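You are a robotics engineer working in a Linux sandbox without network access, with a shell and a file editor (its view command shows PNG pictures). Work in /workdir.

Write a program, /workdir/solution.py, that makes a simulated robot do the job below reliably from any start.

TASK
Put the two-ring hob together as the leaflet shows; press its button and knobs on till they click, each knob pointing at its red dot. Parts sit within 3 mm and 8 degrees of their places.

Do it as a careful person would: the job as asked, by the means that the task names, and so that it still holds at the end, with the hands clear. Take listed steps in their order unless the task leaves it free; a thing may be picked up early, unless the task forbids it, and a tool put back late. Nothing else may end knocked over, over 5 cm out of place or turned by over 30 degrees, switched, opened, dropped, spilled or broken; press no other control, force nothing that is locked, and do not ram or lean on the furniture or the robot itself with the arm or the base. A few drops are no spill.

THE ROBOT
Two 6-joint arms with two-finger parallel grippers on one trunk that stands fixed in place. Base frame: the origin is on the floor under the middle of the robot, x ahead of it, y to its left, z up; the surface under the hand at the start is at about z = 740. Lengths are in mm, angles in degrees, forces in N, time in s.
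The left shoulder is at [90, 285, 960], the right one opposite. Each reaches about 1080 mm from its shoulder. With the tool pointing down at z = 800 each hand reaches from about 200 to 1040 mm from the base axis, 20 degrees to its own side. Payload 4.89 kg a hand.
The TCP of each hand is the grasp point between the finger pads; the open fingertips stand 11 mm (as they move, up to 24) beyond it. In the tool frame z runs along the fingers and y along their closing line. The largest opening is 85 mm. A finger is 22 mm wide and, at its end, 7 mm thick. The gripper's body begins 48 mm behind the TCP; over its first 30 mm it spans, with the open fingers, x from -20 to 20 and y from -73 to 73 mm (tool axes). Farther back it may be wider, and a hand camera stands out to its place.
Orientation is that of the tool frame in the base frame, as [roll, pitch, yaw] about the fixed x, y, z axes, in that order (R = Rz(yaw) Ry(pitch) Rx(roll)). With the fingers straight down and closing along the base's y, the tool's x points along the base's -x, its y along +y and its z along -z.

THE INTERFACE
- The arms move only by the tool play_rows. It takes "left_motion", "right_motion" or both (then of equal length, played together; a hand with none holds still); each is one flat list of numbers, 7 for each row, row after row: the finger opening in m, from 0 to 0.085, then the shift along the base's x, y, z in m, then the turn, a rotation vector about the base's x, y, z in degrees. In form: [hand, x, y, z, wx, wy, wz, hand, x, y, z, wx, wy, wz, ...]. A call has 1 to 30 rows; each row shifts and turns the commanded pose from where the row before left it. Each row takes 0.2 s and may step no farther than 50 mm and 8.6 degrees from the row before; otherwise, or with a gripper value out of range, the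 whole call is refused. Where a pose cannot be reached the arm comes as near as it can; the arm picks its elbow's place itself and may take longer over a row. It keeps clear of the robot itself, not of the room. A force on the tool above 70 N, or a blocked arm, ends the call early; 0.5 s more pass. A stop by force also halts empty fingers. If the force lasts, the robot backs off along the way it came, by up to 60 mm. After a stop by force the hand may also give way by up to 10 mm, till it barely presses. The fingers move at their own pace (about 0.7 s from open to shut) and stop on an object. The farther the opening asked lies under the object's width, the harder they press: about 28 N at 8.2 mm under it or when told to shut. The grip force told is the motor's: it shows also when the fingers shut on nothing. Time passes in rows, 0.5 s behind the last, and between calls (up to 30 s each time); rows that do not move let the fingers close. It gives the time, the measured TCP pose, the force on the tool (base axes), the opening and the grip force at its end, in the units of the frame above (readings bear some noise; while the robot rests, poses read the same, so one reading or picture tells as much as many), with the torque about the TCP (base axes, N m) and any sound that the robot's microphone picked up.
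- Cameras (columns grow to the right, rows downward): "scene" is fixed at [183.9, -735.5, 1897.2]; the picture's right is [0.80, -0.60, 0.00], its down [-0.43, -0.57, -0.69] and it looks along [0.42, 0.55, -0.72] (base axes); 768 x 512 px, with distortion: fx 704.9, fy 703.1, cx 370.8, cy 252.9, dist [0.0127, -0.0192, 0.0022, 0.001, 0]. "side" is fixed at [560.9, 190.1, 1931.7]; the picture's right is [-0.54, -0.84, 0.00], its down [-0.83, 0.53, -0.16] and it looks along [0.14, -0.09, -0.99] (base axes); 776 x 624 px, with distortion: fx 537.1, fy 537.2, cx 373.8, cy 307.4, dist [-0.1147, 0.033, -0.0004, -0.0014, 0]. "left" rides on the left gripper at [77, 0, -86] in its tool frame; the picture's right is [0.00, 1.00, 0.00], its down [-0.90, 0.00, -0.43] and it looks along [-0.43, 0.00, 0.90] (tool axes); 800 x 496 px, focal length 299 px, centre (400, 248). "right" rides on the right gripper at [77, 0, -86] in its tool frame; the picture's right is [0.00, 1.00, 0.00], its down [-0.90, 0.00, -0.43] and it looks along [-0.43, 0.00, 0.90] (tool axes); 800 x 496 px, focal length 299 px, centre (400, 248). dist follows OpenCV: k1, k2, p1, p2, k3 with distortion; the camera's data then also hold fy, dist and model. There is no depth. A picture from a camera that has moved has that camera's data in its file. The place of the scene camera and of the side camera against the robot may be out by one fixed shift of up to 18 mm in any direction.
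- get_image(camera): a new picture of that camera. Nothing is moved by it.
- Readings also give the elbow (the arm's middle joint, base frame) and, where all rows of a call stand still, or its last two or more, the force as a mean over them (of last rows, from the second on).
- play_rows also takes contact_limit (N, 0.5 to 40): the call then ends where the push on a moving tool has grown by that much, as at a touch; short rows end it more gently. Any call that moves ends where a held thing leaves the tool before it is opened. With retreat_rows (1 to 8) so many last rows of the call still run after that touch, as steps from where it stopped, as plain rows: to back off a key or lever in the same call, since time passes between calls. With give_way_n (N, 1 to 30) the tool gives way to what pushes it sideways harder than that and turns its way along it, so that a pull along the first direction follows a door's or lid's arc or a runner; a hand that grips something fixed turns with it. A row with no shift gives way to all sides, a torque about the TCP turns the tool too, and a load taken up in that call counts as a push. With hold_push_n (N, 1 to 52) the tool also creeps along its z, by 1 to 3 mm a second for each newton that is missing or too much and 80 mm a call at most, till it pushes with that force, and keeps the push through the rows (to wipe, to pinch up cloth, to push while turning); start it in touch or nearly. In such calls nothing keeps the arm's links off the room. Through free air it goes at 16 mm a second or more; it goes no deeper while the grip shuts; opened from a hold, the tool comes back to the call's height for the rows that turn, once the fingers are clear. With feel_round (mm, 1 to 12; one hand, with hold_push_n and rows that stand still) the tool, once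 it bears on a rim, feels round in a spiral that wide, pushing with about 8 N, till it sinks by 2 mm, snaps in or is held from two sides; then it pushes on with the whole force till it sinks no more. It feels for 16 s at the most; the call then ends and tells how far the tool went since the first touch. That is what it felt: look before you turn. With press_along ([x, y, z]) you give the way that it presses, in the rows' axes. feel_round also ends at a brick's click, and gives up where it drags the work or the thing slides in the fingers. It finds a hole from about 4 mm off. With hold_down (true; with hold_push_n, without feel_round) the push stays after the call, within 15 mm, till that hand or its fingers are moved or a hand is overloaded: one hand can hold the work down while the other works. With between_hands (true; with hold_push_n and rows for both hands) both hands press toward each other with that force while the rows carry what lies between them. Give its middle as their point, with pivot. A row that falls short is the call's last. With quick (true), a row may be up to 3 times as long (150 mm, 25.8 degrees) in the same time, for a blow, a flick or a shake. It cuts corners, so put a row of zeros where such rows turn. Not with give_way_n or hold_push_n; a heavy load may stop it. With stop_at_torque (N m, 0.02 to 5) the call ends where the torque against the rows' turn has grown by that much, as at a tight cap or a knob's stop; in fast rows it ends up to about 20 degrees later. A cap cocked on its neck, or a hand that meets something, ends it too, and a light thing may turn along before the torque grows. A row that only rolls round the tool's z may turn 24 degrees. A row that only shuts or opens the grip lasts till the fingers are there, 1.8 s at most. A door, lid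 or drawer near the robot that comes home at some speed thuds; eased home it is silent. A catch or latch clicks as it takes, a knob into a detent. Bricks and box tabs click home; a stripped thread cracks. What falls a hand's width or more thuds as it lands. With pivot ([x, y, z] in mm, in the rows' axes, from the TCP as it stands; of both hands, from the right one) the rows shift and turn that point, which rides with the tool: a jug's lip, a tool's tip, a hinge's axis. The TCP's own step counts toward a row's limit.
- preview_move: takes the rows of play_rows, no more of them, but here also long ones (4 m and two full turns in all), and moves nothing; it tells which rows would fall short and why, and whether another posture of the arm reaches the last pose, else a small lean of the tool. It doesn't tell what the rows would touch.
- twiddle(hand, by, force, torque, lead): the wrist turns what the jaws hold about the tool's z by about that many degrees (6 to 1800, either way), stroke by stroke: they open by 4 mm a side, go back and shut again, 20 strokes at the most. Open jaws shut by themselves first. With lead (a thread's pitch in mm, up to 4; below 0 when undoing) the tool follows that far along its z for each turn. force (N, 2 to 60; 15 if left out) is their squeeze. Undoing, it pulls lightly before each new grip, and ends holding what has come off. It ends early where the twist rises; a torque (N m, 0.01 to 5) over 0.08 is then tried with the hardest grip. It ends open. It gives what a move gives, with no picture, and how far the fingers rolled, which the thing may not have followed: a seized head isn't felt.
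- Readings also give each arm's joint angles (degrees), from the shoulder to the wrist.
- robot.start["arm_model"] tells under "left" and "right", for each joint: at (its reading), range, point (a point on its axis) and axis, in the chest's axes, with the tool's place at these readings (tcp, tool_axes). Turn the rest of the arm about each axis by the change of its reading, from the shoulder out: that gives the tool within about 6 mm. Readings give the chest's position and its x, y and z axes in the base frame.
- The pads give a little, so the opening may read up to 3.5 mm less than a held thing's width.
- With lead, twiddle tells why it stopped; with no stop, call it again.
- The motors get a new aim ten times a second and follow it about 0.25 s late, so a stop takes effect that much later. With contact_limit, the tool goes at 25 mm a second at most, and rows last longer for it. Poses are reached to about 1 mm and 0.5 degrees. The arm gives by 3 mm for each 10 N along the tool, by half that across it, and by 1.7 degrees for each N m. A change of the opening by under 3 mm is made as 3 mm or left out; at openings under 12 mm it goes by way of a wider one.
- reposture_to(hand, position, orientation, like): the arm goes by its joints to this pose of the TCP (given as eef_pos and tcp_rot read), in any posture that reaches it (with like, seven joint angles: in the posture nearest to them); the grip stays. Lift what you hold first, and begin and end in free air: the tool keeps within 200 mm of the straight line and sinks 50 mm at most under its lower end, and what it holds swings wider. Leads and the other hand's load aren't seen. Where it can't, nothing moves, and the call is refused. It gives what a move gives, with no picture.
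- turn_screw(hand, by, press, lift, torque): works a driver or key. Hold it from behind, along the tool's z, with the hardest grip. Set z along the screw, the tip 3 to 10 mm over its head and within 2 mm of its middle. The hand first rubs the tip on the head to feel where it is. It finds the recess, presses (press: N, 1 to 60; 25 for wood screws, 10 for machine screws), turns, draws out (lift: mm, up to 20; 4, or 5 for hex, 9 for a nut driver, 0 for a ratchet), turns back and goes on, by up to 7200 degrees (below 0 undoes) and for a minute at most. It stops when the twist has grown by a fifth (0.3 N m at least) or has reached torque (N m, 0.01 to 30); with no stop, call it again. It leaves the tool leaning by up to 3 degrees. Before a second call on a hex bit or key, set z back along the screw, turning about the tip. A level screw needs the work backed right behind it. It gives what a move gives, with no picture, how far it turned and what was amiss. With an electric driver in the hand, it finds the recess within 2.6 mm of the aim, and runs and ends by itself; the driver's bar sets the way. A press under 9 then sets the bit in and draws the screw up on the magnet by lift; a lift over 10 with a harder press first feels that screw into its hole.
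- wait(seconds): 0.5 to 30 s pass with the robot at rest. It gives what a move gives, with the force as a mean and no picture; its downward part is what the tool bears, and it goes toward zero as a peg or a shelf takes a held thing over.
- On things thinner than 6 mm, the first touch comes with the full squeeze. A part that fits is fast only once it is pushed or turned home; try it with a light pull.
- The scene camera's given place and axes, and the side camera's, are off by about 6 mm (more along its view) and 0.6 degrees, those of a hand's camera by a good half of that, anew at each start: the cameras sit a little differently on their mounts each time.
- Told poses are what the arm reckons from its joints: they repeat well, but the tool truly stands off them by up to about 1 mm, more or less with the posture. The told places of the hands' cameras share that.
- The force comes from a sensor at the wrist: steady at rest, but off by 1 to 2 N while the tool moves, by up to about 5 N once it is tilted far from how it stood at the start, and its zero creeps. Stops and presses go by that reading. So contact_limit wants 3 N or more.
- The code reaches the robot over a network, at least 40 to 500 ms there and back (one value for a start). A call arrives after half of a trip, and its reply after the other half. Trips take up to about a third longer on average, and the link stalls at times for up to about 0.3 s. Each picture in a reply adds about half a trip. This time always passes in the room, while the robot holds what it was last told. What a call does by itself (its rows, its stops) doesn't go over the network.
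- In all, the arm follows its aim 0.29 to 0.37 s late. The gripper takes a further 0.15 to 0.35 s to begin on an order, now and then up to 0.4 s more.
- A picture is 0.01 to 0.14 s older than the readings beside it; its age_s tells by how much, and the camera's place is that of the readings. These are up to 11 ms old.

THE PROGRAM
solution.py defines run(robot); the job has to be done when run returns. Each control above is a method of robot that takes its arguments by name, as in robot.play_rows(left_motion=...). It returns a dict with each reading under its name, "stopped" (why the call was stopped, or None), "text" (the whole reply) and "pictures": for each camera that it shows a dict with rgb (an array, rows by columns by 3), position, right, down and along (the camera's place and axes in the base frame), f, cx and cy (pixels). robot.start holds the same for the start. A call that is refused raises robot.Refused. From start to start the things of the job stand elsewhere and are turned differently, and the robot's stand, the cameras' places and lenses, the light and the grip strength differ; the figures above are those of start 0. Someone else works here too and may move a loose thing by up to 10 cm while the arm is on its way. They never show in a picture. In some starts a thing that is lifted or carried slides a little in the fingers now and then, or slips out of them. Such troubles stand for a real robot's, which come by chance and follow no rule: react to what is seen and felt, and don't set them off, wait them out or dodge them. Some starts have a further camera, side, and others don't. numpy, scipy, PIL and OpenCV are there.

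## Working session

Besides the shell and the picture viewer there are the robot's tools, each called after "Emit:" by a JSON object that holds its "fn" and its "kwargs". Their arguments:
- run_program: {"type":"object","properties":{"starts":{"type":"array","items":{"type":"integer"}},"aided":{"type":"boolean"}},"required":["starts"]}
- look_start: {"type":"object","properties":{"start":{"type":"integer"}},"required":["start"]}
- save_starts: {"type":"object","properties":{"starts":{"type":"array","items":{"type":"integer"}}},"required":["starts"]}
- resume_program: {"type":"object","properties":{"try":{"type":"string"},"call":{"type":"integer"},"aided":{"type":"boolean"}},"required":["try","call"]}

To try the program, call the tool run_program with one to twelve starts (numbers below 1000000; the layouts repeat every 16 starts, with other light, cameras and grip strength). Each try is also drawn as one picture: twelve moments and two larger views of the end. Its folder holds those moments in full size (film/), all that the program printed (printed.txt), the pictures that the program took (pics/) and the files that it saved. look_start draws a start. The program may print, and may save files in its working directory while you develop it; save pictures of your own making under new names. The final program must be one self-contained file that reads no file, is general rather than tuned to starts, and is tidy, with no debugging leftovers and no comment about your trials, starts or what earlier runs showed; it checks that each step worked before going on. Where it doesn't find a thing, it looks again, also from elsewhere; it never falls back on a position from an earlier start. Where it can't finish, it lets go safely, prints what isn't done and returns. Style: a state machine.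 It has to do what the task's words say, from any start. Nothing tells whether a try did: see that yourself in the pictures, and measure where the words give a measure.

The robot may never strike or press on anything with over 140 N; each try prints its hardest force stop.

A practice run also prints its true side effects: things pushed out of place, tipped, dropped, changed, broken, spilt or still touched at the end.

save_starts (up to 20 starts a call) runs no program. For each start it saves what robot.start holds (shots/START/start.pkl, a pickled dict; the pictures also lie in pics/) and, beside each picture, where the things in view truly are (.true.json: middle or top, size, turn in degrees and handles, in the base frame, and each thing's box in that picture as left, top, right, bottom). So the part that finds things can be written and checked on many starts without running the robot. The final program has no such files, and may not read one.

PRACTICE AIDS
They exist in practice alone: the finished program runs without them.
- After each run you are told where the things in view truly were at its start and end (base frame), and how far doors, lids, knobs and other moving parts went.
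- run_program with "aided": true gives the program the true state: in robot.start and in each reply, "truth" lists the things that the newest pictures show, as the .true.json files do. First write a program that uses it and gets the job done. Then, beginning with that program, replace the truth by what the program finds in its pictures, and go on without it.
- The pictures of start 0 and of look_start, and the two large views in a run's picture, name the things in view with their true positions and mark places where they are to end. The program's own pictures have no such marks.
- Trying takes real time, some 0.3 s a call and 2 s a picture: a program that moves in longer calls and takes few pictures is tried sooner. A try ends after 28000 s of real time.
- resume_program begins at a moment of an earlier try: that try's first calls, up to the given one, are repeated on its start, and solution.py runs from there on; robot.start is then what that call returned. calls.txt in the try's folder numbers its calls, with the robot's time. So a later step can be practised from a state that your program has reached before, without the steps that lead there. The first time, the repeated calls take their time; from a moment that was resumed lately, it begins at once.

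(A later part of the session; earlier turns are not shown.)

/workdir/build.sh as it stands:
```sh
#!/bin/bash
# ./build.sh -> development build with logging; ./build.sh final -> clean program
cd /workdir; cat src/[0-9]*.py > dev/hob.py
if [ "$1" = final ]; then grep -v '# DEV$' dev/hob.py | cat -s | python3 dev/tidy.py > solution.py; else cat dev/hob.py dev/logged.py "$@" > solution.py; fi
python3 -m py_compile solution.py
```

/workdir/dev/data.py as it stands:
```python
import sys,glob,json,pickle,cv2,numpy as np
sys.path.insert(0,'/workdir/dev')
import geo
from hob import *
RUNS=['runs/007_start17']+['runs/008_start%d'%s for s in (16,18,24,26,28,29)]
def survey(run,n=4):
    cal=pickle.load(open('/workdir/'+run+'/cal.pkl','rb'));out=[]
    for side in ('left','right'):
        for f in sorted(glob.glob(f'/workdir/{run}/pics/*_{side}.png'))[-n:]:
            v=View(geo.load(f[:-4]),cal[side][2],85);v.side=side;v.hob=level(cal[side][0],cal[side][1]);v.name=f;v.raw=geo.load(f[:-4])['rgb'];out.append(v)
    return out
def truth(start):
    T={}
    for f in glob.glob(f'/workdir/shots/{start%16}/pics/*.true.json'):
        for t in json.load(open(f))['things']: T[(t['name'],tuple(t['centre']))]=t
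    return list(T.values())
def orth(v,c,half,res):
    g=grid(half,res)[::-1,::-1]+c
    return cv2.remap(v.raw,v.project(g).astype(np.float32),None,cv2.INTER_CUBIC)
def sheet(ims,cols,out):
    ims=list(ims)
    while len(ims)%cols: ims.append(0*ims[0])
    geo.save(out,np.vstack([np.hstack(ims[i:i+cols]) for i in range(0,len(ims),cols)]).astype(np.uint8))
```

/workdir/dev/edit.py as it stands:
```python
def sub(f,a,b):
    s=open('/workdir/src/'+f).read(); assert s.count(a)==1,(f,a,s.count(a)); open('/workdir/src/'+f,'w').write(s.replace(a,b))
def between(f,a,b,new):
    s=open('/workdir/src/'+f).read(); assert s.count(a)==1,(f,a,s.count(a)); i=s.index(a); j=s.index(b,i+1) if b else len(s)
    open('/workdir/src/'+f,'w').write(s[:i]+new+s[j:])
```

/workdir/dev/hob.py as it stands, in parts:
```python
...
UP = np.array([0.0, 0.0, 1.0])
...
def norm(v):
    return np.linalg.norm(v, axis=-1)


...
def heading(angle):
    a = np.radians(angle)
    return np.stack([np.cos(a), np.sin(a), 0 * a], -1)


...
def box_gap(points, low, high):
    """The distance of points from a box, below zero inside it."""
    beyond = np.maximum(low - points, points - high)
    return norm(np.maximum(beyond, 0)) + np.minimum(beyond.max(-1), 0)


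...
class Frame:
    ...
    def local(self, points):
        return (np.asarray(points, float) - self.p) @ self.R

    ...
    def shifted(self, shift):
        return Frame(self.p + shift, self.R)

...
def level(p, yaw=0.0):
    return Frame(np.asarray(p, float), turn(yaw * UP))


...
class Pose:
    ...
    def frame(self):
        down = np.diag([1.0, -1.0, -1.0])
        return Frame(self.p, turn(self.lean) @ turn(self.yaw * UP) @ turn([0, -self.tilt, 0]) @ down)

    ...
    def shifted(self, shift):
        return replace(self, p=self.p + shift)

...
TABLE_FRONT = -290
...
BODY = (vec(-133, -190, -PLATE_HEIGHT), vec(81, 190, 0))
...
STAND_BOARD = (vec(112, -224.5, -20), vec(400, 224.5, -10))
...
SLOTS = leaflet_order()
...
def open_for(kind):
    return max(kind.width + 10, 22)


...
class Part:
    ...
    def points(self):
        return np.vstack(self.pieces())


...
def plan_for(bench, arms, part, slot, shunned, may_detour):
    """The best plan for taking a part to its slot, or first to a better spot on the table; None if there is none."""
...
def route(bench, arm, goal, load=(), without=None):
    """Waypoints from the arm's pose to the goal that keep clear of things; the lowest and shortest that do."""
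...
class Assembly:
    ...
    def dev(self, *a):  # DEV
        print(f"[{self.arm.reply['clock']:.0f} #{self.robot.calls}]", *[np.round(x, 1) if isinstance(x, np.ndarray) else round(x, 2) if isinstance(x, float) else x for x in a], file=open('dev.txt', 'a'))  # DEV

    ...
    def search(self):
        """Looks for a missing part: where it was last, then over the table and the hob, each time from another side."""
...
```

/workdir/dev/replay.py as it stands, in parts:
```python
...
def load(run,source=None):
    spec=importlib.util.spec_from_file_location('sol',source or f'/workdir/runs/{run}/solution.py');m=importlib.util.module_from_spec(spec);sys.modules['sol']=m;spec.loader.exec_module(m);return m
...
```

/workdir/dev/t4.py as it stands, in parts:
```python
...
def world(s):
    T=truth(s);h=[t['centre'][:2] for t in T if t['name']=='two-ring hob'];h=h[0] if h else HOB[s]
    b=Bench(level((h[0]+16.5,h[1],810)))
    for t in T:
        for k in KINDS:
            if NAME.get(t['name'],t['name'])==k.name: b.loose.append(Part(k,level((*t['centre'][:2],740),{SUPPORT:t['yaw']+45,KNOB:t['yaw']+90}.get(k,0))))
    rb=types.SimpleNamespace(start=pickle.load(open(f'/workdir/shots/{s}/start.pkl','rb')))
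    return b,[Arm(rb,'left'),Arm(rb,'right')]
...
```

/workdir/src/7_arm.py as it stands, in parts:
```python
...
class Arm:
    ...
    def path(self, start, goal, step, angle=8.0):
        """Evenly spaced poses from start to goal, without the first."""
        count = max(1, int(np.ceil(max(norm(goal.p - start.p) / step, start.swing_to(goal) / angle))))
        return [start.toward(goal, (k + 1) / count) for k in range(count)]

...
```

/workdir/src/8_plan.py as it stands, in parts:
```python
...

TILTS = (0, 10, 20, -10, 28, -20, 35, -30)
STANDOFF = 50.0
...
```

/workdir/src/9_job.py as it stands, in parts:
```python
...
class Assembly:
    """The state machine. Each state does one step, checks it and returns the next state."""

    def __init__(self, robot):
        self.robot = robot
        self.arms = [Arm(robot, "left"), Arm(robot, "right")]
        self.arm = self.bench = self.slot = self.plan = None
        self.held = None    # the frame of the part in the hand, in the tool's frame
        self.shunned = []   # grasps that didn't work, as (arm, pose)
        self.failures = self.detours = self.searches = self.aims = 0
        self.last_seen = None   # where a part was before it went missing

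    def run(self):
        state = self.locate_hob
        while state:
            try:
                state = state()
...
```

```bash
cd /workdir; python3 dev/sum.py 026 | grep -v "touch at\|NOTE another\|NOTE felt" | cut -c1-190; grep -B4 -A8 "didn't close" runs/026_start57/dev.txt runs/026_start61/dev.txt | cut -d/ -f3- | cut -c1-170
```

```text
== 026_start50
[120 #67 left drip dish left yaw -70.0 -80.0 tilt 10 10 cost  :: TROUBLE the left arm stopped in row 4 (left hand): the held thing left the tool; the commanded pose is now the
[138 #80 left drip dish left yaw -70.0 -80.0 tilt 10 10 cost  :: NOTE suspect [747. 224.8 748.9] 0 0.98 -> [746.9 224.7 749.3] 0 0.93 389
[219 #124 right drip dish right yaw 50.0 70.0 tilt 0 0 cost 0. ::  in hand [ 0.1 -0.2 5.3] [ 0.1 -0.1 0. ] 0.89 0.76 42.4
[238 #137 large burner right yaw 60.0 80.0 tilt 20 20 cost 1.8 :: TROUBLE the right arm stopped in row 5 (right hand): the held thing left the tool; the commanded pose is now t
[255 #150 large burner right yaw 60.0 80.0 tilt 20 20 cost 1.8 :: NOTE suspect [ 945.7 -289.1 760.4] 0 1.0 -> [ 945.3 -289.3 761.8] 2 0.8 137
[402 #235 small flame ring right yaw 30.0 30.0 tilt 10 10 cost :: TROUBLE the right arm stopped in row 4 (right hand): the held thing left the tool; the commanded pose is now t
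[418 #249 small flame ring right yaw 30.0 30.0 tilt 10 10 cost :: NOTE suspect [ 722.7 -212. 749.2] 0 0.86 -> [ 722.4 -212.3 746. ] 179 0.86 117
[436 #256 small flame ring left STAGE yaw -150.0 -77.85 tilt - ::  seen [-3.1 -0.4 0.2] 0.0 0.73 1.02
[448 #262 small flame ring left STAGE yaw -150.0 -77.85 tilt - :: TROUBLE the left arm stopped in row 5 (left hand): the held thing left the tool; the commanded pose is now the
[478 #280 small flame ring left STAGE yaw -150.0 -77.85 tilt - :: NOTE suspect [ 707.3 -202.6 748.6] 0 0.91 -> [ 708.9 -202.4 745.6] 180 0.87 118
[540 #312 small flame ring left STAGE yaw -210.0 -77.85 tilt - :: NOTE suspect [683.6 173.8 748.6] 0 1.0 -> [683.6 173.6 749.8] 1 0.91 99
[573 #327 small flame ring right yaw 100.0 70.0 tilt 0 0 cost  :: TROUBLE the right arm stopped in row 4 (right hand): the held thing left the tool; the commanded pose is now t
[597 #342 small flame ring right yaw 100.0 70.0 tilt 0 0 cost  :: NOTE suspect [687.1 174.9 749.2] 0 1.0 -> [685.7 174.3 749.2] 1 0.9 101
[706 #404 small cap left STAGE yaw -60.0 -100.0 tilt 0 0 cost  ::  hob [0. 0. 0.] 0.0 0.0
[742 #426 small cap left STAGE yaw -60.0 -100.0 tilt 0 0 cost  :: NOTE suspect [ 667.6 -164. 747.6] 0 0.98 -> [ 669.1 -163.8 749.4] 1 0.77 40
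[750 #429 small cap right yaw 80.0 80.0 tilt 0 0 cost 1.4 ::  seen [1. 0.8 0. ] 0.0 0.24 1.0
[750 #429 small cap right yaw 80.0 80.0 tilt 0 0 cost 1.4 :: TROUBLE the part is no longer where it was
[768 #442 small cap right yaw 80.0 80.0 tilt 0 0 cost 1.4 :: NOTE suspect [ 653.5 -137.6 748.1] 0 0.96 -> [ 653.5 -137.7 749. ] 1 0.96 74
[830 #478 left pan support left yaw -46.55 -45.0 tilt 20 20 co :: TROUBLE the left arm stopped in row 6 (left hand): the held thing left the tool; the commanded pose is now the
[850 #493 left pan support left yaw -46.55 -45.0 tilt 20 20 co :: NOTE suspect [938.2 282.4 765.3] 0 1.0 -> [938.6 282.2 765.2] 0 0.9 540
[1083 #636 right knob right yaw 90.0 28.6 tilt 10 10 cost 2.75 ::  seated [-0.1 0.2 11.9] [ 0.3 -0. 0. ] -0.57
== 026_start51
[521 #324 left knob collar left yaw -150.0 -140.0 tilt 0 0 cos ::  hob [0. 0. 0.] 0.0 0.0
== 026_start52
[239 #114 large burner right yaw 60.0 80.0 tilt 20 20 cost 1.8 :: TROUBLE the right arm stopped in row 5 (right hand): the held thing left the tool; the commanded pose is now t
[261 #127 large burner right yaw 60.0 80.0 tilt 20 20 cost 1.8 :: NOTE suspect [ 843.8 -309.9 760.5] 0 1.0 -> [ 843.8 -310.1 762.1] 1 0.72 91
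[388 #187 large flame ring left yaw -70.0 -80.0 tilt 10 10 cos :: TROUBLE the left arm stopped in row 4 (left hand): the held thing left the tool; the commanded pose is now the
[411 #200 large flame ring left yaw -70.0 -80.0 tilt 10 10 cos :: NOTE suspect [894.7 207.8 749.1] 0 1.0 -> [894.3 207.9 749.5] 1 0.89 131
[438 #211 large flame ring left yaw -100.0 -100.0 tilt 10 10 c :: TROUBLE the left arm stopped in row 4 (left hand): the held thing left the tool; the commanded pose is now the
[462 #224 large flame ring left yaw -100.0 -100.0 tilt 10 10 c :: NOTE suspect [893.7 207. 749.1] 0 0.99 -> [893.4 207.1 749.4] 1 0.87 128
[818 #399 left knob collar left yaw -150.0 -150.0 tilt 0 0 cos ::  hob [0. 0. 0.] 0.0 0.0
== 026_start53
[406 #241 left pan support left yaw -42.75 -45.3 tilt 20 20 co ::  seen [-0.1 1.6 0. ] 39.4 0.21 0.96
[406 #241 left pan support left yaw -42.75 -45.3 tilt 20 20 co :: TROUBLE the part is no longer where it was
[423 #254 left pan support left yaw -42.75 -45.3 tilt 20 20 co :: NOTE suspect [785.1 225.2 765.6] 0 0.9 -> [785.4 225.4 765.6] 0 0.85 458
[655 #394 right knob right yaw 180.0 27.3 tilt 10 10 cost 3.98 ::  seated [-0. -0.1 11.6] [ 0.3 0.2 -0. ] 0.02
== 026_start54
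[341 #218 small cap right yaw 160.0 140.0 tilt 0 0 cost 1.63 ::  seen [-3.2 0.9 0. ] 0.0 0.98 1.0
[524 #347 left knob left STAGE yaw -40.0 -40.0 tilt 28 28 cost ::  hob [0. 0. 0.] 0.0 0.0
[547 #366 left knob left STAGE yaw -40.0 -40.0 tilt 28 28 cost :: NOTE suspect [511.2 155.6 746.9] 0 0.94 -> [511. 155.6 747.1] 1 0.79 49
[580 #385 left knob left yaw -120.0 -26.2 tilt 0 0 cost 2.99 ::  seated [ 0.2 -0.1 12.1] [-0.3 0.1 0. ] -0.26
== 026_start55
[594 #380 right knob right yaw 50.0 231.9 tilt 10 10 cost 4.02 ::  seated [ 0.3 -0.6 12.3] [-0.1 -0.2 0. ] 0.01
[640 #409 igniter button left yaw -160.0 -150.0 tilt 0 0 cost  ::  hob [0. 0. 0.] 0.0 0.0
[640 #409 igniter button left yaw -160.0 -150.0 tilt 0 0 cost  ::  seated [0.4 0.6 7. ] [ 0.1 0.5 -0. ] 0
[646 #411 igniter button left yaw -160.0 -150.0 tilt 0 0 cost  ::  hob [0. 0. 0.] 0.0 0.0
== 026_start56
== 026_start57
[271 #155 large flame ring left yaw -70.0 -80.0 tilt 0 0 cost  ::  grip 0.0 moved [-1.9 3.1 -0. ] 0.19 miss [ 0.2 -0.1 0.4]
[275 #157 large flame ring left yaw -70.0 -80.0 tilt 0 0 cost  :: TROUBLE the fingers didn't close on the part as planned
[279 #161 large flame ring left yaw -40.0 -50.0 tilt 0 0 cost  ::  seen [-3.9 1.5 0. ] 0.0 0.07 1.0
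[279 #161 large flame ring left yaw -40.0 -50.0 tilt 0 0 cost  :: TROUBLE the part is no longer where it was
[297 #174 large flame ring left yaw -40.0 -50.0 tilt 0 0 cost  :: NOTE suspect [875.7 227.2 748.2] 0 0.96 -> [875.7 226.8 748.6] 0 0.94 153
[403 #237 large cap right yaw 80.0 100.0 tilt 10 10 cost 1.88 ::  in hand [-1.9 -0. 1.7] [-3.7 -0.9 0. ] 0.95 0.77 57.6
[403 #237 large cap right yaw 80.0 100.0 tilt 10 10 cost 1.88 ::  seated [ 0.3 -1.7 -2.2] [-3.7 -0.9 0. ] 0
[561 #336 left knob collar left yaw -150.0 -150.0 tilt 0 0 cos ::  hob [0.2 0.2 0.4] -0.01 0.67
== 026_start58
[272 #146 small burner left STAGE yaw -80.0 -110.0 tilt 20 20  ::  hob [0. 0. 0.] 0.0 0.0
[312 #167 small burner left STAGE yaw -80.0 -110.0 tilt 20 20  :: NOTE suspect [ 666. -295.3 759.7] 0 1.0 -> [ 664.8 -296.9 762.1] 0 0.85 121
[696 #384 right knob collar right yaw 20.0 20.0 tilt 0 0 cost  ::  seated [-0.1 0.1 6. ] [-0. -0.5 0. ] 0
[737 #403 left knob left yaw -130.0 -312.1 tilt 10 10 cost 4.0 ::  in hand [1.1 0.6 0.4] [ 0.2 -3. 0. ] 0.89 0.75 34.0
== 026_start59
[556 #354 left knob left yaw -110.0 -228.4 tilt 0 0 cost 3.27 ::  seated [ 0.3 0. 11.5] [ 0.1 -0.4 0. ] -0.44
== 026_start60
[282 #181 small flame ring right STAGE yaw 70.0 70.0 tilt 35 3 ::  seen [-3.4 1.1 0. ] 0.0 0.12 1.0
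[282 #181 small flame ring right STAGE yaw 70.0 70.0 tilt 35 3 :: TROUBLE the part is no longer where it was
[298 #194 small flame ring right STAGE yaw 70.0 70.0 tilt 35 3 :: NOTE suspect [ 935.8 -276.9 749.3] 0 1.0 -> [ 935.8 -277.3 749.8] 1 0.89 97
== 026_start61
[112 #63 left drip dish left yaw -60.0 -90.0 tilt 0 0 cost 0. ::  grip 0.0 moved [-1.3 -2.1 -0.1] 0.12 miss [ 0.3 0.6 -0.3]
[115 #65 left drip dish left yaw -60.0 -90.0 tilt 0 0 cost 0. :: TROUBLE the fingers didn't close on the part as planned
[120 #69 left drip dish left yaw -30.0 -60.0 tilt 0 0 cost 0. ::  seen [-4.5 -0.7 0. ] 0.0 0.06 0.92
[120 #69 left drip dish left yaw -30.0 -60.0 tilt 0 0 cost 0. :: TROUBLE the part is no longer where it was
[137 #82 left drip dish left yaw -30.0 -60.0 tilt 0 0 cost 0. :: NOTE suspect [530.5 345.8 749.2] 0 0.91 -> [530.7 345.3 749.5] 0 0.9 357
[586 #359 right knob collar right yaw 120.0 140.0 tilt 0 0 cos ::  in hand [-2.6 0.2 3.2] [-0.1 -1. 0. ] 0.94 0.82 39.6
[586 #359 right knob collar right yaw 120.0 140.0 tilt 0 0 cos ::  seated [ 2.2 -0.9 -2.6] [-0.1 -1. 0. ] 0
[624 #385 left knob left yaw -150.0 -227.8 tilt 0 0 cost 2.92 ::  seated [ 0.2 -0.6 11.7] [ 0.2 0.3 -0. ] -0.15
dev.txt-[248 #144]    placed [ 0.  -0.2  0.1] [ 0.2 -0.1  0. ] -30.14 0.95
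dev.txt-[248 #144] large flame ring left  yaw -70.0 -80.0 tilt 0 0 cost 1.62
dev.txt-[261 #149]    seen [-0.  -0.1  0. ] 0.0 0.96 1.0
dev.txt-[271 #155]    grip 0.0 moved [-1.9  3.1 -0. ] 0.19 miss [ 0.2 -0.1  0.4]
dev.txt:[275 #157] TROUBLE the fingers didn't close on the part as planned
dev.txt-[276 #158] large flame ring left  yaw -40.0 -50.0 tilt 0 0 cost 1.72
dev.txt-[279 #161]    seen [-3.9  1.5  0. ] 0.0 0.07 1.0
dev.txt-[279 #161] TROUBLE the part is no longer where it was
dev.txt-[297 #174] NOTE suspect [875.7 227.2 748.2] 0 0.96 -> [875.7 226.8 748.6] 0 0.94 153
dev.txt-[297 #174] large flame ring left  yaw -70.0 -80.0 tilt 0 0 cost 1.62
dev.txt-[306 #177]    seen [-0.1  0.1  0. ] 0.0 0.92 1.0
dev.txt-[314 #181]    grip 56.0 moved [-0.2  0.6 -0.1] 0.99 miss [-0.3 -0.8 -0.3]
dev.txt-[320 #185]    in hand [ 0.  -0.2 -0.3] [-0.1  0.1  0. ] 0.96 0.85 56.0
--
dev.txt-[74 #43] right hob [737.5   4.3 810.4] [ 1.5 -0.9  0.5 -0.   0.1 -0.1] 0.07
dev.txt-[92 #53] left drip dish left  yaw -60.0 -90.0 tilt 0 0 cost 0.22
dev.txt-[103 #58]    seen [-0.2 -1.1  0. ] 0.0 0.96 0.94
dev.txt-[112 #63]    grip 0.0 moved [-1.3 -2.1 -0.1] 0.12 miss [ 0.3  0.6 -0.3]
dev.txt:[115 #65] TROUBLE the fingers didn't close on the part as planned
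dev.txt-[116 #66] left drip dish left  yaw -30.0 -60.0 tilt 0 0 cost 0.35
dev.txt-[120 #69]    seen [-4.5 -0.7  0. ] 0.0 0.06 0.92
dev.txt-[120 #69] TROUBLE the part is no longer where it was
dev.txt-[137 #82] NOTE suspect [530.5 345.8 749.2] 0 0.91 -> [530.7 345.3 749.5] 0 0.9 357
dev.txt-[137 #82] left drip dish left  yaw -70.0 -90.0 tilt 0 0 cost 0.23
dev.txt-[150 #85]    seen [0.1 0.1 0. ] 0.0 0.96 0.93
dev.txt-[159 #90]    grip 42.8 moved [-0.  -0.2  0.1] 0.98 miss [-0.3  0.7 -0.4]
dev.txt-[166 #94]    in hand [ 0.  -0.   0.2] [ 0.2 -0.5  0. ] 0.91 0.74 42.8
```

```bash
cd /workdir/dev; cat > t41.py <<'E'
"""A part is moved by up to 10 cm just before its turn: is there still a plan?"""
from t4 import *
def one(seed):
    rng=np.random.default_rng(seed);s=seed%16
    b,arms=world(s);k=rng.integers(len(SLOTS))
    for slot in SLOTS[:k]:
        b.loose.remove(max((q for q in b.loose if q.kind is slot.kind),key=lambda q:q.frame.p[1]));b.fitted[slot]=slot.seat
    slot=SLOTS[k];part=max((q for q in b.loose if q.kind is slot.kind),key=lambda q:q.frame.p[1]);old=part.frame
    for _ in range(200):
        part.frame=old.shifted(rng.uniform(30,100)*heading(rng.uniform(0,360)))
        gap=b.gap(part.points()+0*UP,part,False).min()
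        q=b.hob.local(part.frame.p)
        if gap>8 and box_gap(q[:2],BODY[0][:2],BODY[1][:2])>part.kind.radius+8 and q[0]>TABLE_FRONT+part.kind.radius and box_gap(q[:2],STAND_BOARD[0][:2],STAND_BOARD[1][:2])>part.kind.radius+8 and all(norm((o.frame.p-part.frame.p)[:2])>o.kind.radius+part.kind.radius+8 for o in b.loose if o is not part): break
    else: return None
    info='%d L%d %s at %s hob %s gap %.0f: '%(seed,s,slot.name,part.frame.p[:2],q[:2],gap)
    for n in range(3):
        p=plan_for(b,arms,part,slot,[],n<2)
        if p is None: return info+'NONE'+' after stage'*n
        a=p.arm;a.opening=a.width=open_for(slot.kind)
        if route(b,a,p.pick.hover) is None: return info+'NOROUTE1'
        a.pose=p.pick.hover;a.opening=0;a.width=slot.kind.width
        if route(b,a,p.place.hover,p.pick.pose.frame.local(p.part.points()),p.part) is None: return info+'NOROUTE2'
        a.pose=p.place.pose.shifted(50*UP)
        if p.slot: return 'ok'
        p.part.frame=level(p.goal.p,p.part.frame.yaw+p.place.pose.yaw-p.pick.pose.yaw)
if __name__=='__main__':
    from multiprocessing import Pool
    n=0
    for r in Pool(2).imap(one,range(int(sys.argv[1]),int(sys.argv[2]))):
        n+=r=='ok'
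        if r and r!='ok': print(r,flush=True)
    print('ok',n)
E
OMP_NUM_THREADS=1 timeout 560 python3 t41.py 0 640
```

```text
97 L1 large burner at [1149. -277.] hob [ 212. -282.] gap 37: NONE
116 L4 small burner at [1167.  309.] hob [279. 354.] gap 121: NONE
256 L0 large cap at [1124. -181.] hob [ 237. -286.] gap 48: NONE
273 L1 large burner at [1159. -310.] hob [ 221. -315.] gap 76: NONE
420 L4 right pan support at [1146. -378.] hob [ 257. -333.] gap 53: NONE
516 L4 small burner at [1154.  345.] hob [265. 390.] gap 157: NONE
529 L1 large burner at [1123. -308.] hob [ 186. -313.] gap 75: NONE
580 L4 small burner at [1113.  347.] hob [225. 392.] gap 159: NONE
ok 632
```

```bash
cd /workdir; sed -i 's/^TILTS = (0, 10, 20, -10, 28, -20, 35, -30)/TILTS = (0, 10, 20, -10, 28, -20, 35, -30, 45, 55)/' src/8_plan.py; ./build.sh; cd dev; python3 - <<'E'
from t41 import *
for s in (97,116,256,273,420,516,529,580): print(one(s))
E
python3 t4.py
```

```text
97 L1 large burner at [1149. -277.] hob [ 212. -282.] gap 37: NONE
116 L4 small burner at [1167.  309.] hob [279. 354.] gap 121: NONE
256 L0 large cap at [1124. -181.] hob [ 237. -286.] gap 48: NONE
273 L1 large burner at [1159. -310.] hob [ 221. -315.] gap 76: NONE
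ok
516 L4 small burner at [1154.  345.] hob [265. 390.] gap 157: NONE
ok
580 L4 small burner at [1113.  347.] hob [225. 392.] gap 159: NOROUTE2
0 12s large burner r t35 c5.7(0.0,0.0) | large cap r STAGE t28 c2.5(0.0,0.0)
1 11s large burner r t35 c5.6(0.0,0.0)
2 11s small cap l STAGE t0 c0.0(0.0,0.0)
3 10s 
4 10s 
5 10s 
6 11s left knob l STAGE t28 c1.7(0.4,0.0)
7 11s 
8 12s 
9 9s 
10 12s small burner l STAGE t20 c0.6(0.0,0.0)
11 11s 
12 11s small flame ring r STAGE t35 c3.7(1.0,0.0)
13 8s 
14 11s 
15 10s 
```

```bash
cd /workdir/dev; cat > t42.py <<'E'
import glob,log,pickle,numpy as np,re,os
np.set_printoptions(precision=0,suppress=True)
for d in sorted(glob.glob('/workdir/runs/*/log.pkl')):
    run=d.split('/')[-2]
    try: cal=pickle.load(open(os.path.dirname(d)+'/cal.pkl','rb'));dev=open(os.path.dirname(d)+'/dev.txt').read().split('\n')
    except Exception: continue
    L=log.load(run);g=None;last=-9
    for n,name,k,r in L:
        if name!='play_rows': continue
        s='left' if 'left_motion' in k else 'right';m=np.array(k[s+'_motion']).reshape(-1,7)
        if len(m)==1 and m[0,0]==0 and not m[0,1:].any(): g=(np.array(r[s+'_eef_pos']),r['clock'])
        if 'left the tool' in (r['stopped'] or '') and n>last+3 and g:
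            last=n;p=np.array(r[s+'_eef_pos']);hob=cal.get(s,cal.get('left'))[0]
            what=[l for l in dev if ' yaw ' in l and int(re.search(r'#(\d+)',l).group(1))<n]
            print(run,n,what[-1].split('] ')[1].split(' yaw')[0] if what else '','moved',p-g[0],'t %.0f'%(r['clock']-g[1]),'hob',p-hob,'touch' if 'contact_limit' in k else '')
E
python3 t42.py
```

```text
011_start10 225 large flame ring left  moved [ -0.   0. 130.] t 3 hob [ -3. 255.  88.] 
011_start10 266 small flame ring right  moved [ -0.   0. 135.] t 3 hob [   9. -266.   94.] 
011_start10 280 small flame ring right  moved [  1.   0. 146.] t 3 hob [ -14. -254.  104.] 
011_start10 408 small flame ring right  moved [122.  72. 146.] t 5 hob [-122. -167.  105.] 
011_start10 421 small flame ring right  moved [-2.  1. 50.] t 2 hob [-195. -247.    8.] 
011_start10 528 right pan support right  moved [-1.  0. 45.] t 2 hob [  75. -449.   57.] 
011_start6 323 right knob collar right  moved [-1.  1. 49.] t 2 hob [-188. -190.    3.] 
016_start36 89 right drip dish right  moved [ 0. -0. 47.] t 2 hob [-203. -416.    4.] 
017_start1 195 left knob left  moved [ 22.  24. 129.] t 6 hob [-215.  -41.   87.] 
020_start1 194 left knob left  moved [-1.  0. 42.] t 2 hob [-238.  -64.   -0.] 
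020_start1 335 igniter button left STAGE moved [-27.  25.  28.] t 8 hob [-228.   32.  -18.] touch
021_start1 113 right knob collar right  moved [ 97.  50. 120.] t 5 hob [-161. -100.   75.] 
022_start11 90 left drip dish left  moved [-5. 28. 49.] t 2 hob [-87. 348.  20.] 
023_start1 244 small burner left  moved [-0. -0. 50.] t 2 hob [  6. 249.  20.] 
023_start1 494 small flame ring right  moved [-0.  0. 93.] t 4 hob [ -41. -259.   53.] 
023_start1 755 left pan support left  moved [ -0.   0. 142.] t 4 hob [  7. 337. 155.] 
023_start1 810 right pan support right  moved [ -1.  -1. 126.] t 4 hob [ -44. -412.  137.] 
023_start1 1040 right knob right  moved [ 99. -18. 130.] t 8 hob [-160.  -60.   89.] 
023_start1 1073 right knob right STAGE moved [ 0. 47. 50.] t 6 hob [-211. -125.   15.] 
023_start11 164 large burner right  moved [ 0.  1. 48.] t 2 hob [  57. -266.   13.] 
023_start11 269 large burner left STAGE moved [ 0.  0. 50.] t 2 hob [-201.  301.   15.] 
023_start11 529 large cap right  moved [0. 0. 0.] t 0 hob [-216. -328.  -33.] 
023_start11 977 right knob right  moved [ 14. -14. 129.] t 5 hob [-194.   16.   88.] 
023_start11 1058 igniter button left STAGE moved [-0. -0. 49.] t 2 hob [-221.  -91.    3.] 
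024_start41 105 right drip dish right  moved [ -1.   2. 119.] t 3 hob [-201. -395.   75.] 
024_start41 242 large cap right  moved [105. 339. 155.] t 8 hob [ -1.  95. 113.] 
024_start41 324 left pan support left  moved [ -0.  -1. 130.] t 4 hob [ 73. 424. 142.] 
024_start42 63 left drip dish left  moved [ 1.  1. 50.] t 2 hob [-192.  333.    8.] 
024_start42 159 small burner left STAGE moved [-58.  17. 125.] t 5 hob [ 22. 265.  90.] 
024_start42 314 small flame ring right  moved [  0.   0. 149.] t 3 hob [   9. -266.  107.] 
025_start41 154 large flame ring left  moved [-0.  0. 51.] t 2 hob [-44. 273.   6.] 
025_start41 338 left knob collar left  moved [127. -61. 120.] t 5 hob [-128.   83.   74.] 
025_start48 111 large burner right  moved [  0.   0. 124.] t 4 hob [  28. -250.   93.] 
025_start48 379 right knob collar right  moved [ 60.  67. 120.] t 5 hob [-174. -151.   73.] 
026_start50 67 left drip dish left  moved [ 67. -79. 121.] t 5 hob [-107.  229.   78.] 
026_start50 137 large burner right  moved [-0.  1. 36.] t 2 hob [  52. -247.    3.] 
026_start50 235 small flame ring right  moved [  1.   0. 146.] t 4 hob [-183. -117.  106.] 
026_start50 262 small flame ring left STAGE moved [ 2.  0. 49.] t 2 hob [-173. -171.    7.] 
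026_start50 327 small flame ring right  moved [ -1.  -0. 146.] t 4 hob [-204.  217.  104.] 
026_start50 478 left pan support left  moved [ -36. -147.  142.] t 6 hob [  4. 291. 153.] 
026_start52 114 large burner right  moved [-1.  0. 50.] t 3 hob [ -41. -250.   18.] 
026_start52 187 large flame ring left  moved [  1.   0. 140.] t 5 hob [ 24. 254.  98.] 
026_start52 211 large flame ring left  moved [ -1.   0. 148.] t 5 hob [  6. 255. 105.] 
```

```bash
cd /workdir; python3 - <<'E'
import sys; sys.path.insert(0,'dev')
from edit import sub
sub('9_job.py','''    """The state machine. Each state does one step, checks it and returns the next state."""
''','''    """The state machine. Each state does one step, checks it and returns the next state.

    First:      locate_hob, calibrate
    Each part:  choose, approach, grasp, carry, align, lower, verify, (feel), (click), release, check
    On trouble: recover, then set_aside, let_go, search or give_up
    Last:       finish
    """
''')
E
./build.sh final; grep -n "DEV\|dev(\|keep(\|open(" solution.py; grep -n "#" solution.py | cut -c1-150; sed -n '/^class Assembly/,/def park/p' solution.py; tail -22 solution.py; rm -rf src_v4; cp -r src src_v4; cp solution.py dev/final_1.py
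```

```text
20:# ---------------------------------------------------------------- geometry
151:# ---------------------------------------------------------------- the hob and its parts
152:# Hob frame: origin on the plate midway between the burner posts, x to the back, y to the left.
180:    width: float    # across the faces that the fingers hold
181:    band: tuple     # the heights between which those faces lie
182:    rims: tuple     # the round walls that show best from above, as (radius, top, foot); a bore's radius is negative
183:    face: tuple     # radius and height of a circle that shows its finish
184:    section: tuple  # the corners (radius, height) of its round body, cut through
185:    period: int = 0  # the turn after which it looks the same, if it isn't round
240:    entry: float        # how far above its seat the part first meets what it fits on
241:    on: "Slot" = None   # the loosely seated part that it fits into
267:# ---------------------------------------------------------------- the gripper's shape
317:# ---------------------------------------------------------------- pictures
487:# ---------------------------------------------------------------- finding the hob
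561:# ---------------------------------------------------------------- finding the parts
563:SEEN = 0.55     # the share of its edges by which a part is known where it is expected
564:SURE = 0.7      # the share by which it is known there whatever its colour seems to be
828:# ---------------------------------------------------------------- finding a part that may lie any way up
904:# ---------------------------------------------------------------- what stands on the table
912:        self.fitted = {}    # slot -> the part's frame on the hob
1020:# ---------------------------------------------------------------- the arms
1024:LEAST_TURN = 0.55   # turns of the tool below this aren't worth correcting
1172:# ---------------------------------------------------------------- planning
1201:    lowest: float   # the height on the part down to which the fingertips go
1401:# ---------------------------------------------------------------- the job
1403:MOST_FAILURES = 15  # for each part
1426:        self.held = None    # the frame of the part in the hand, in the tool's frame
1427:        self.shunned = []   # grasps that didn't work, as (arm, pose)
1429:        self.last_seen = None   # where a part was before it went missing
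1443:    # ------------------------------------------------------------ getting about
1509:    # ------------------------------------------------------------ states: getting to know the table
1600:    # ------------------------------------------------------------ states: one part
1778:    # ------------------------------------------------------------ states: trouble and the end
class Assembly:
    """The state machine. Each state does one step, checks it and returns the next state.

    First:      locate_hob, calibrate
    Each part:  choose, approach, grasp, carry, align, lower, verify, (feel), (click), release, check
    On trouble: recover, then set_aside, let_go, search or give_up
    Last:       finish
    """

    def __init__(self, robot):
        self.robot = robot
        self.arms = [Arm(robot, "left"), Arm(robot, "right")]
        self.arm = self.bench = self.slot = self.plan = None
        self.held = None    # the frame of the part in the hand, in the tool's frame
        self.shunned = []   # grasps that didn't work, as (arm, pose)
        self.failures = self.detours = self.searches = self.aims = 0
        self.last_seen = None   # where a part was before it went missing

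    def run(self):
        state = self.locate_hob
        while state:
            try:
                state = state()
            except (Trouble, self.robot.Refused) as trouble:
                print(f"{self.slot.name if self.slot else 'hob'}: {trouble}")
                self.failures += 1
                state = self.recover if self.failures <= MOST_FAILURES else self.give_up
        undone = [slot.name for slot in SLOTS if not self.bench or slot not in self.bench.fitted]
        print("Not done: " + ", ".join(undone) if undone else "The hob is put together.")

    # ------------------------------------------------------------ getting about

    def park(self, arm):
        arm.move(start.shifted((self.bench.table - 5 - arm.tool(self.held.p)[2]) * UP), 4, TOUCH)
        self.lose(self.plan.part, arm.tool(self.held.p))
        arm.grip(open_for(self.slot.kind))
        self.held = None
        arm.move(start, 15)
        return self.recover

    def give_up(self):
        if self.held and self.holds():
            with contextlib.suppress(Trouble, self.robot.Refused):
                self.let_go()
        return self.finish

    def finish(self):
        """Takes both hands well away from the work."""
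        for arm in self.arms:
            with contextlib.suppress(Trouble, self.robot.Refused):
                self.park(arm)


def run(robot):
    Assembly(robot).run()
```

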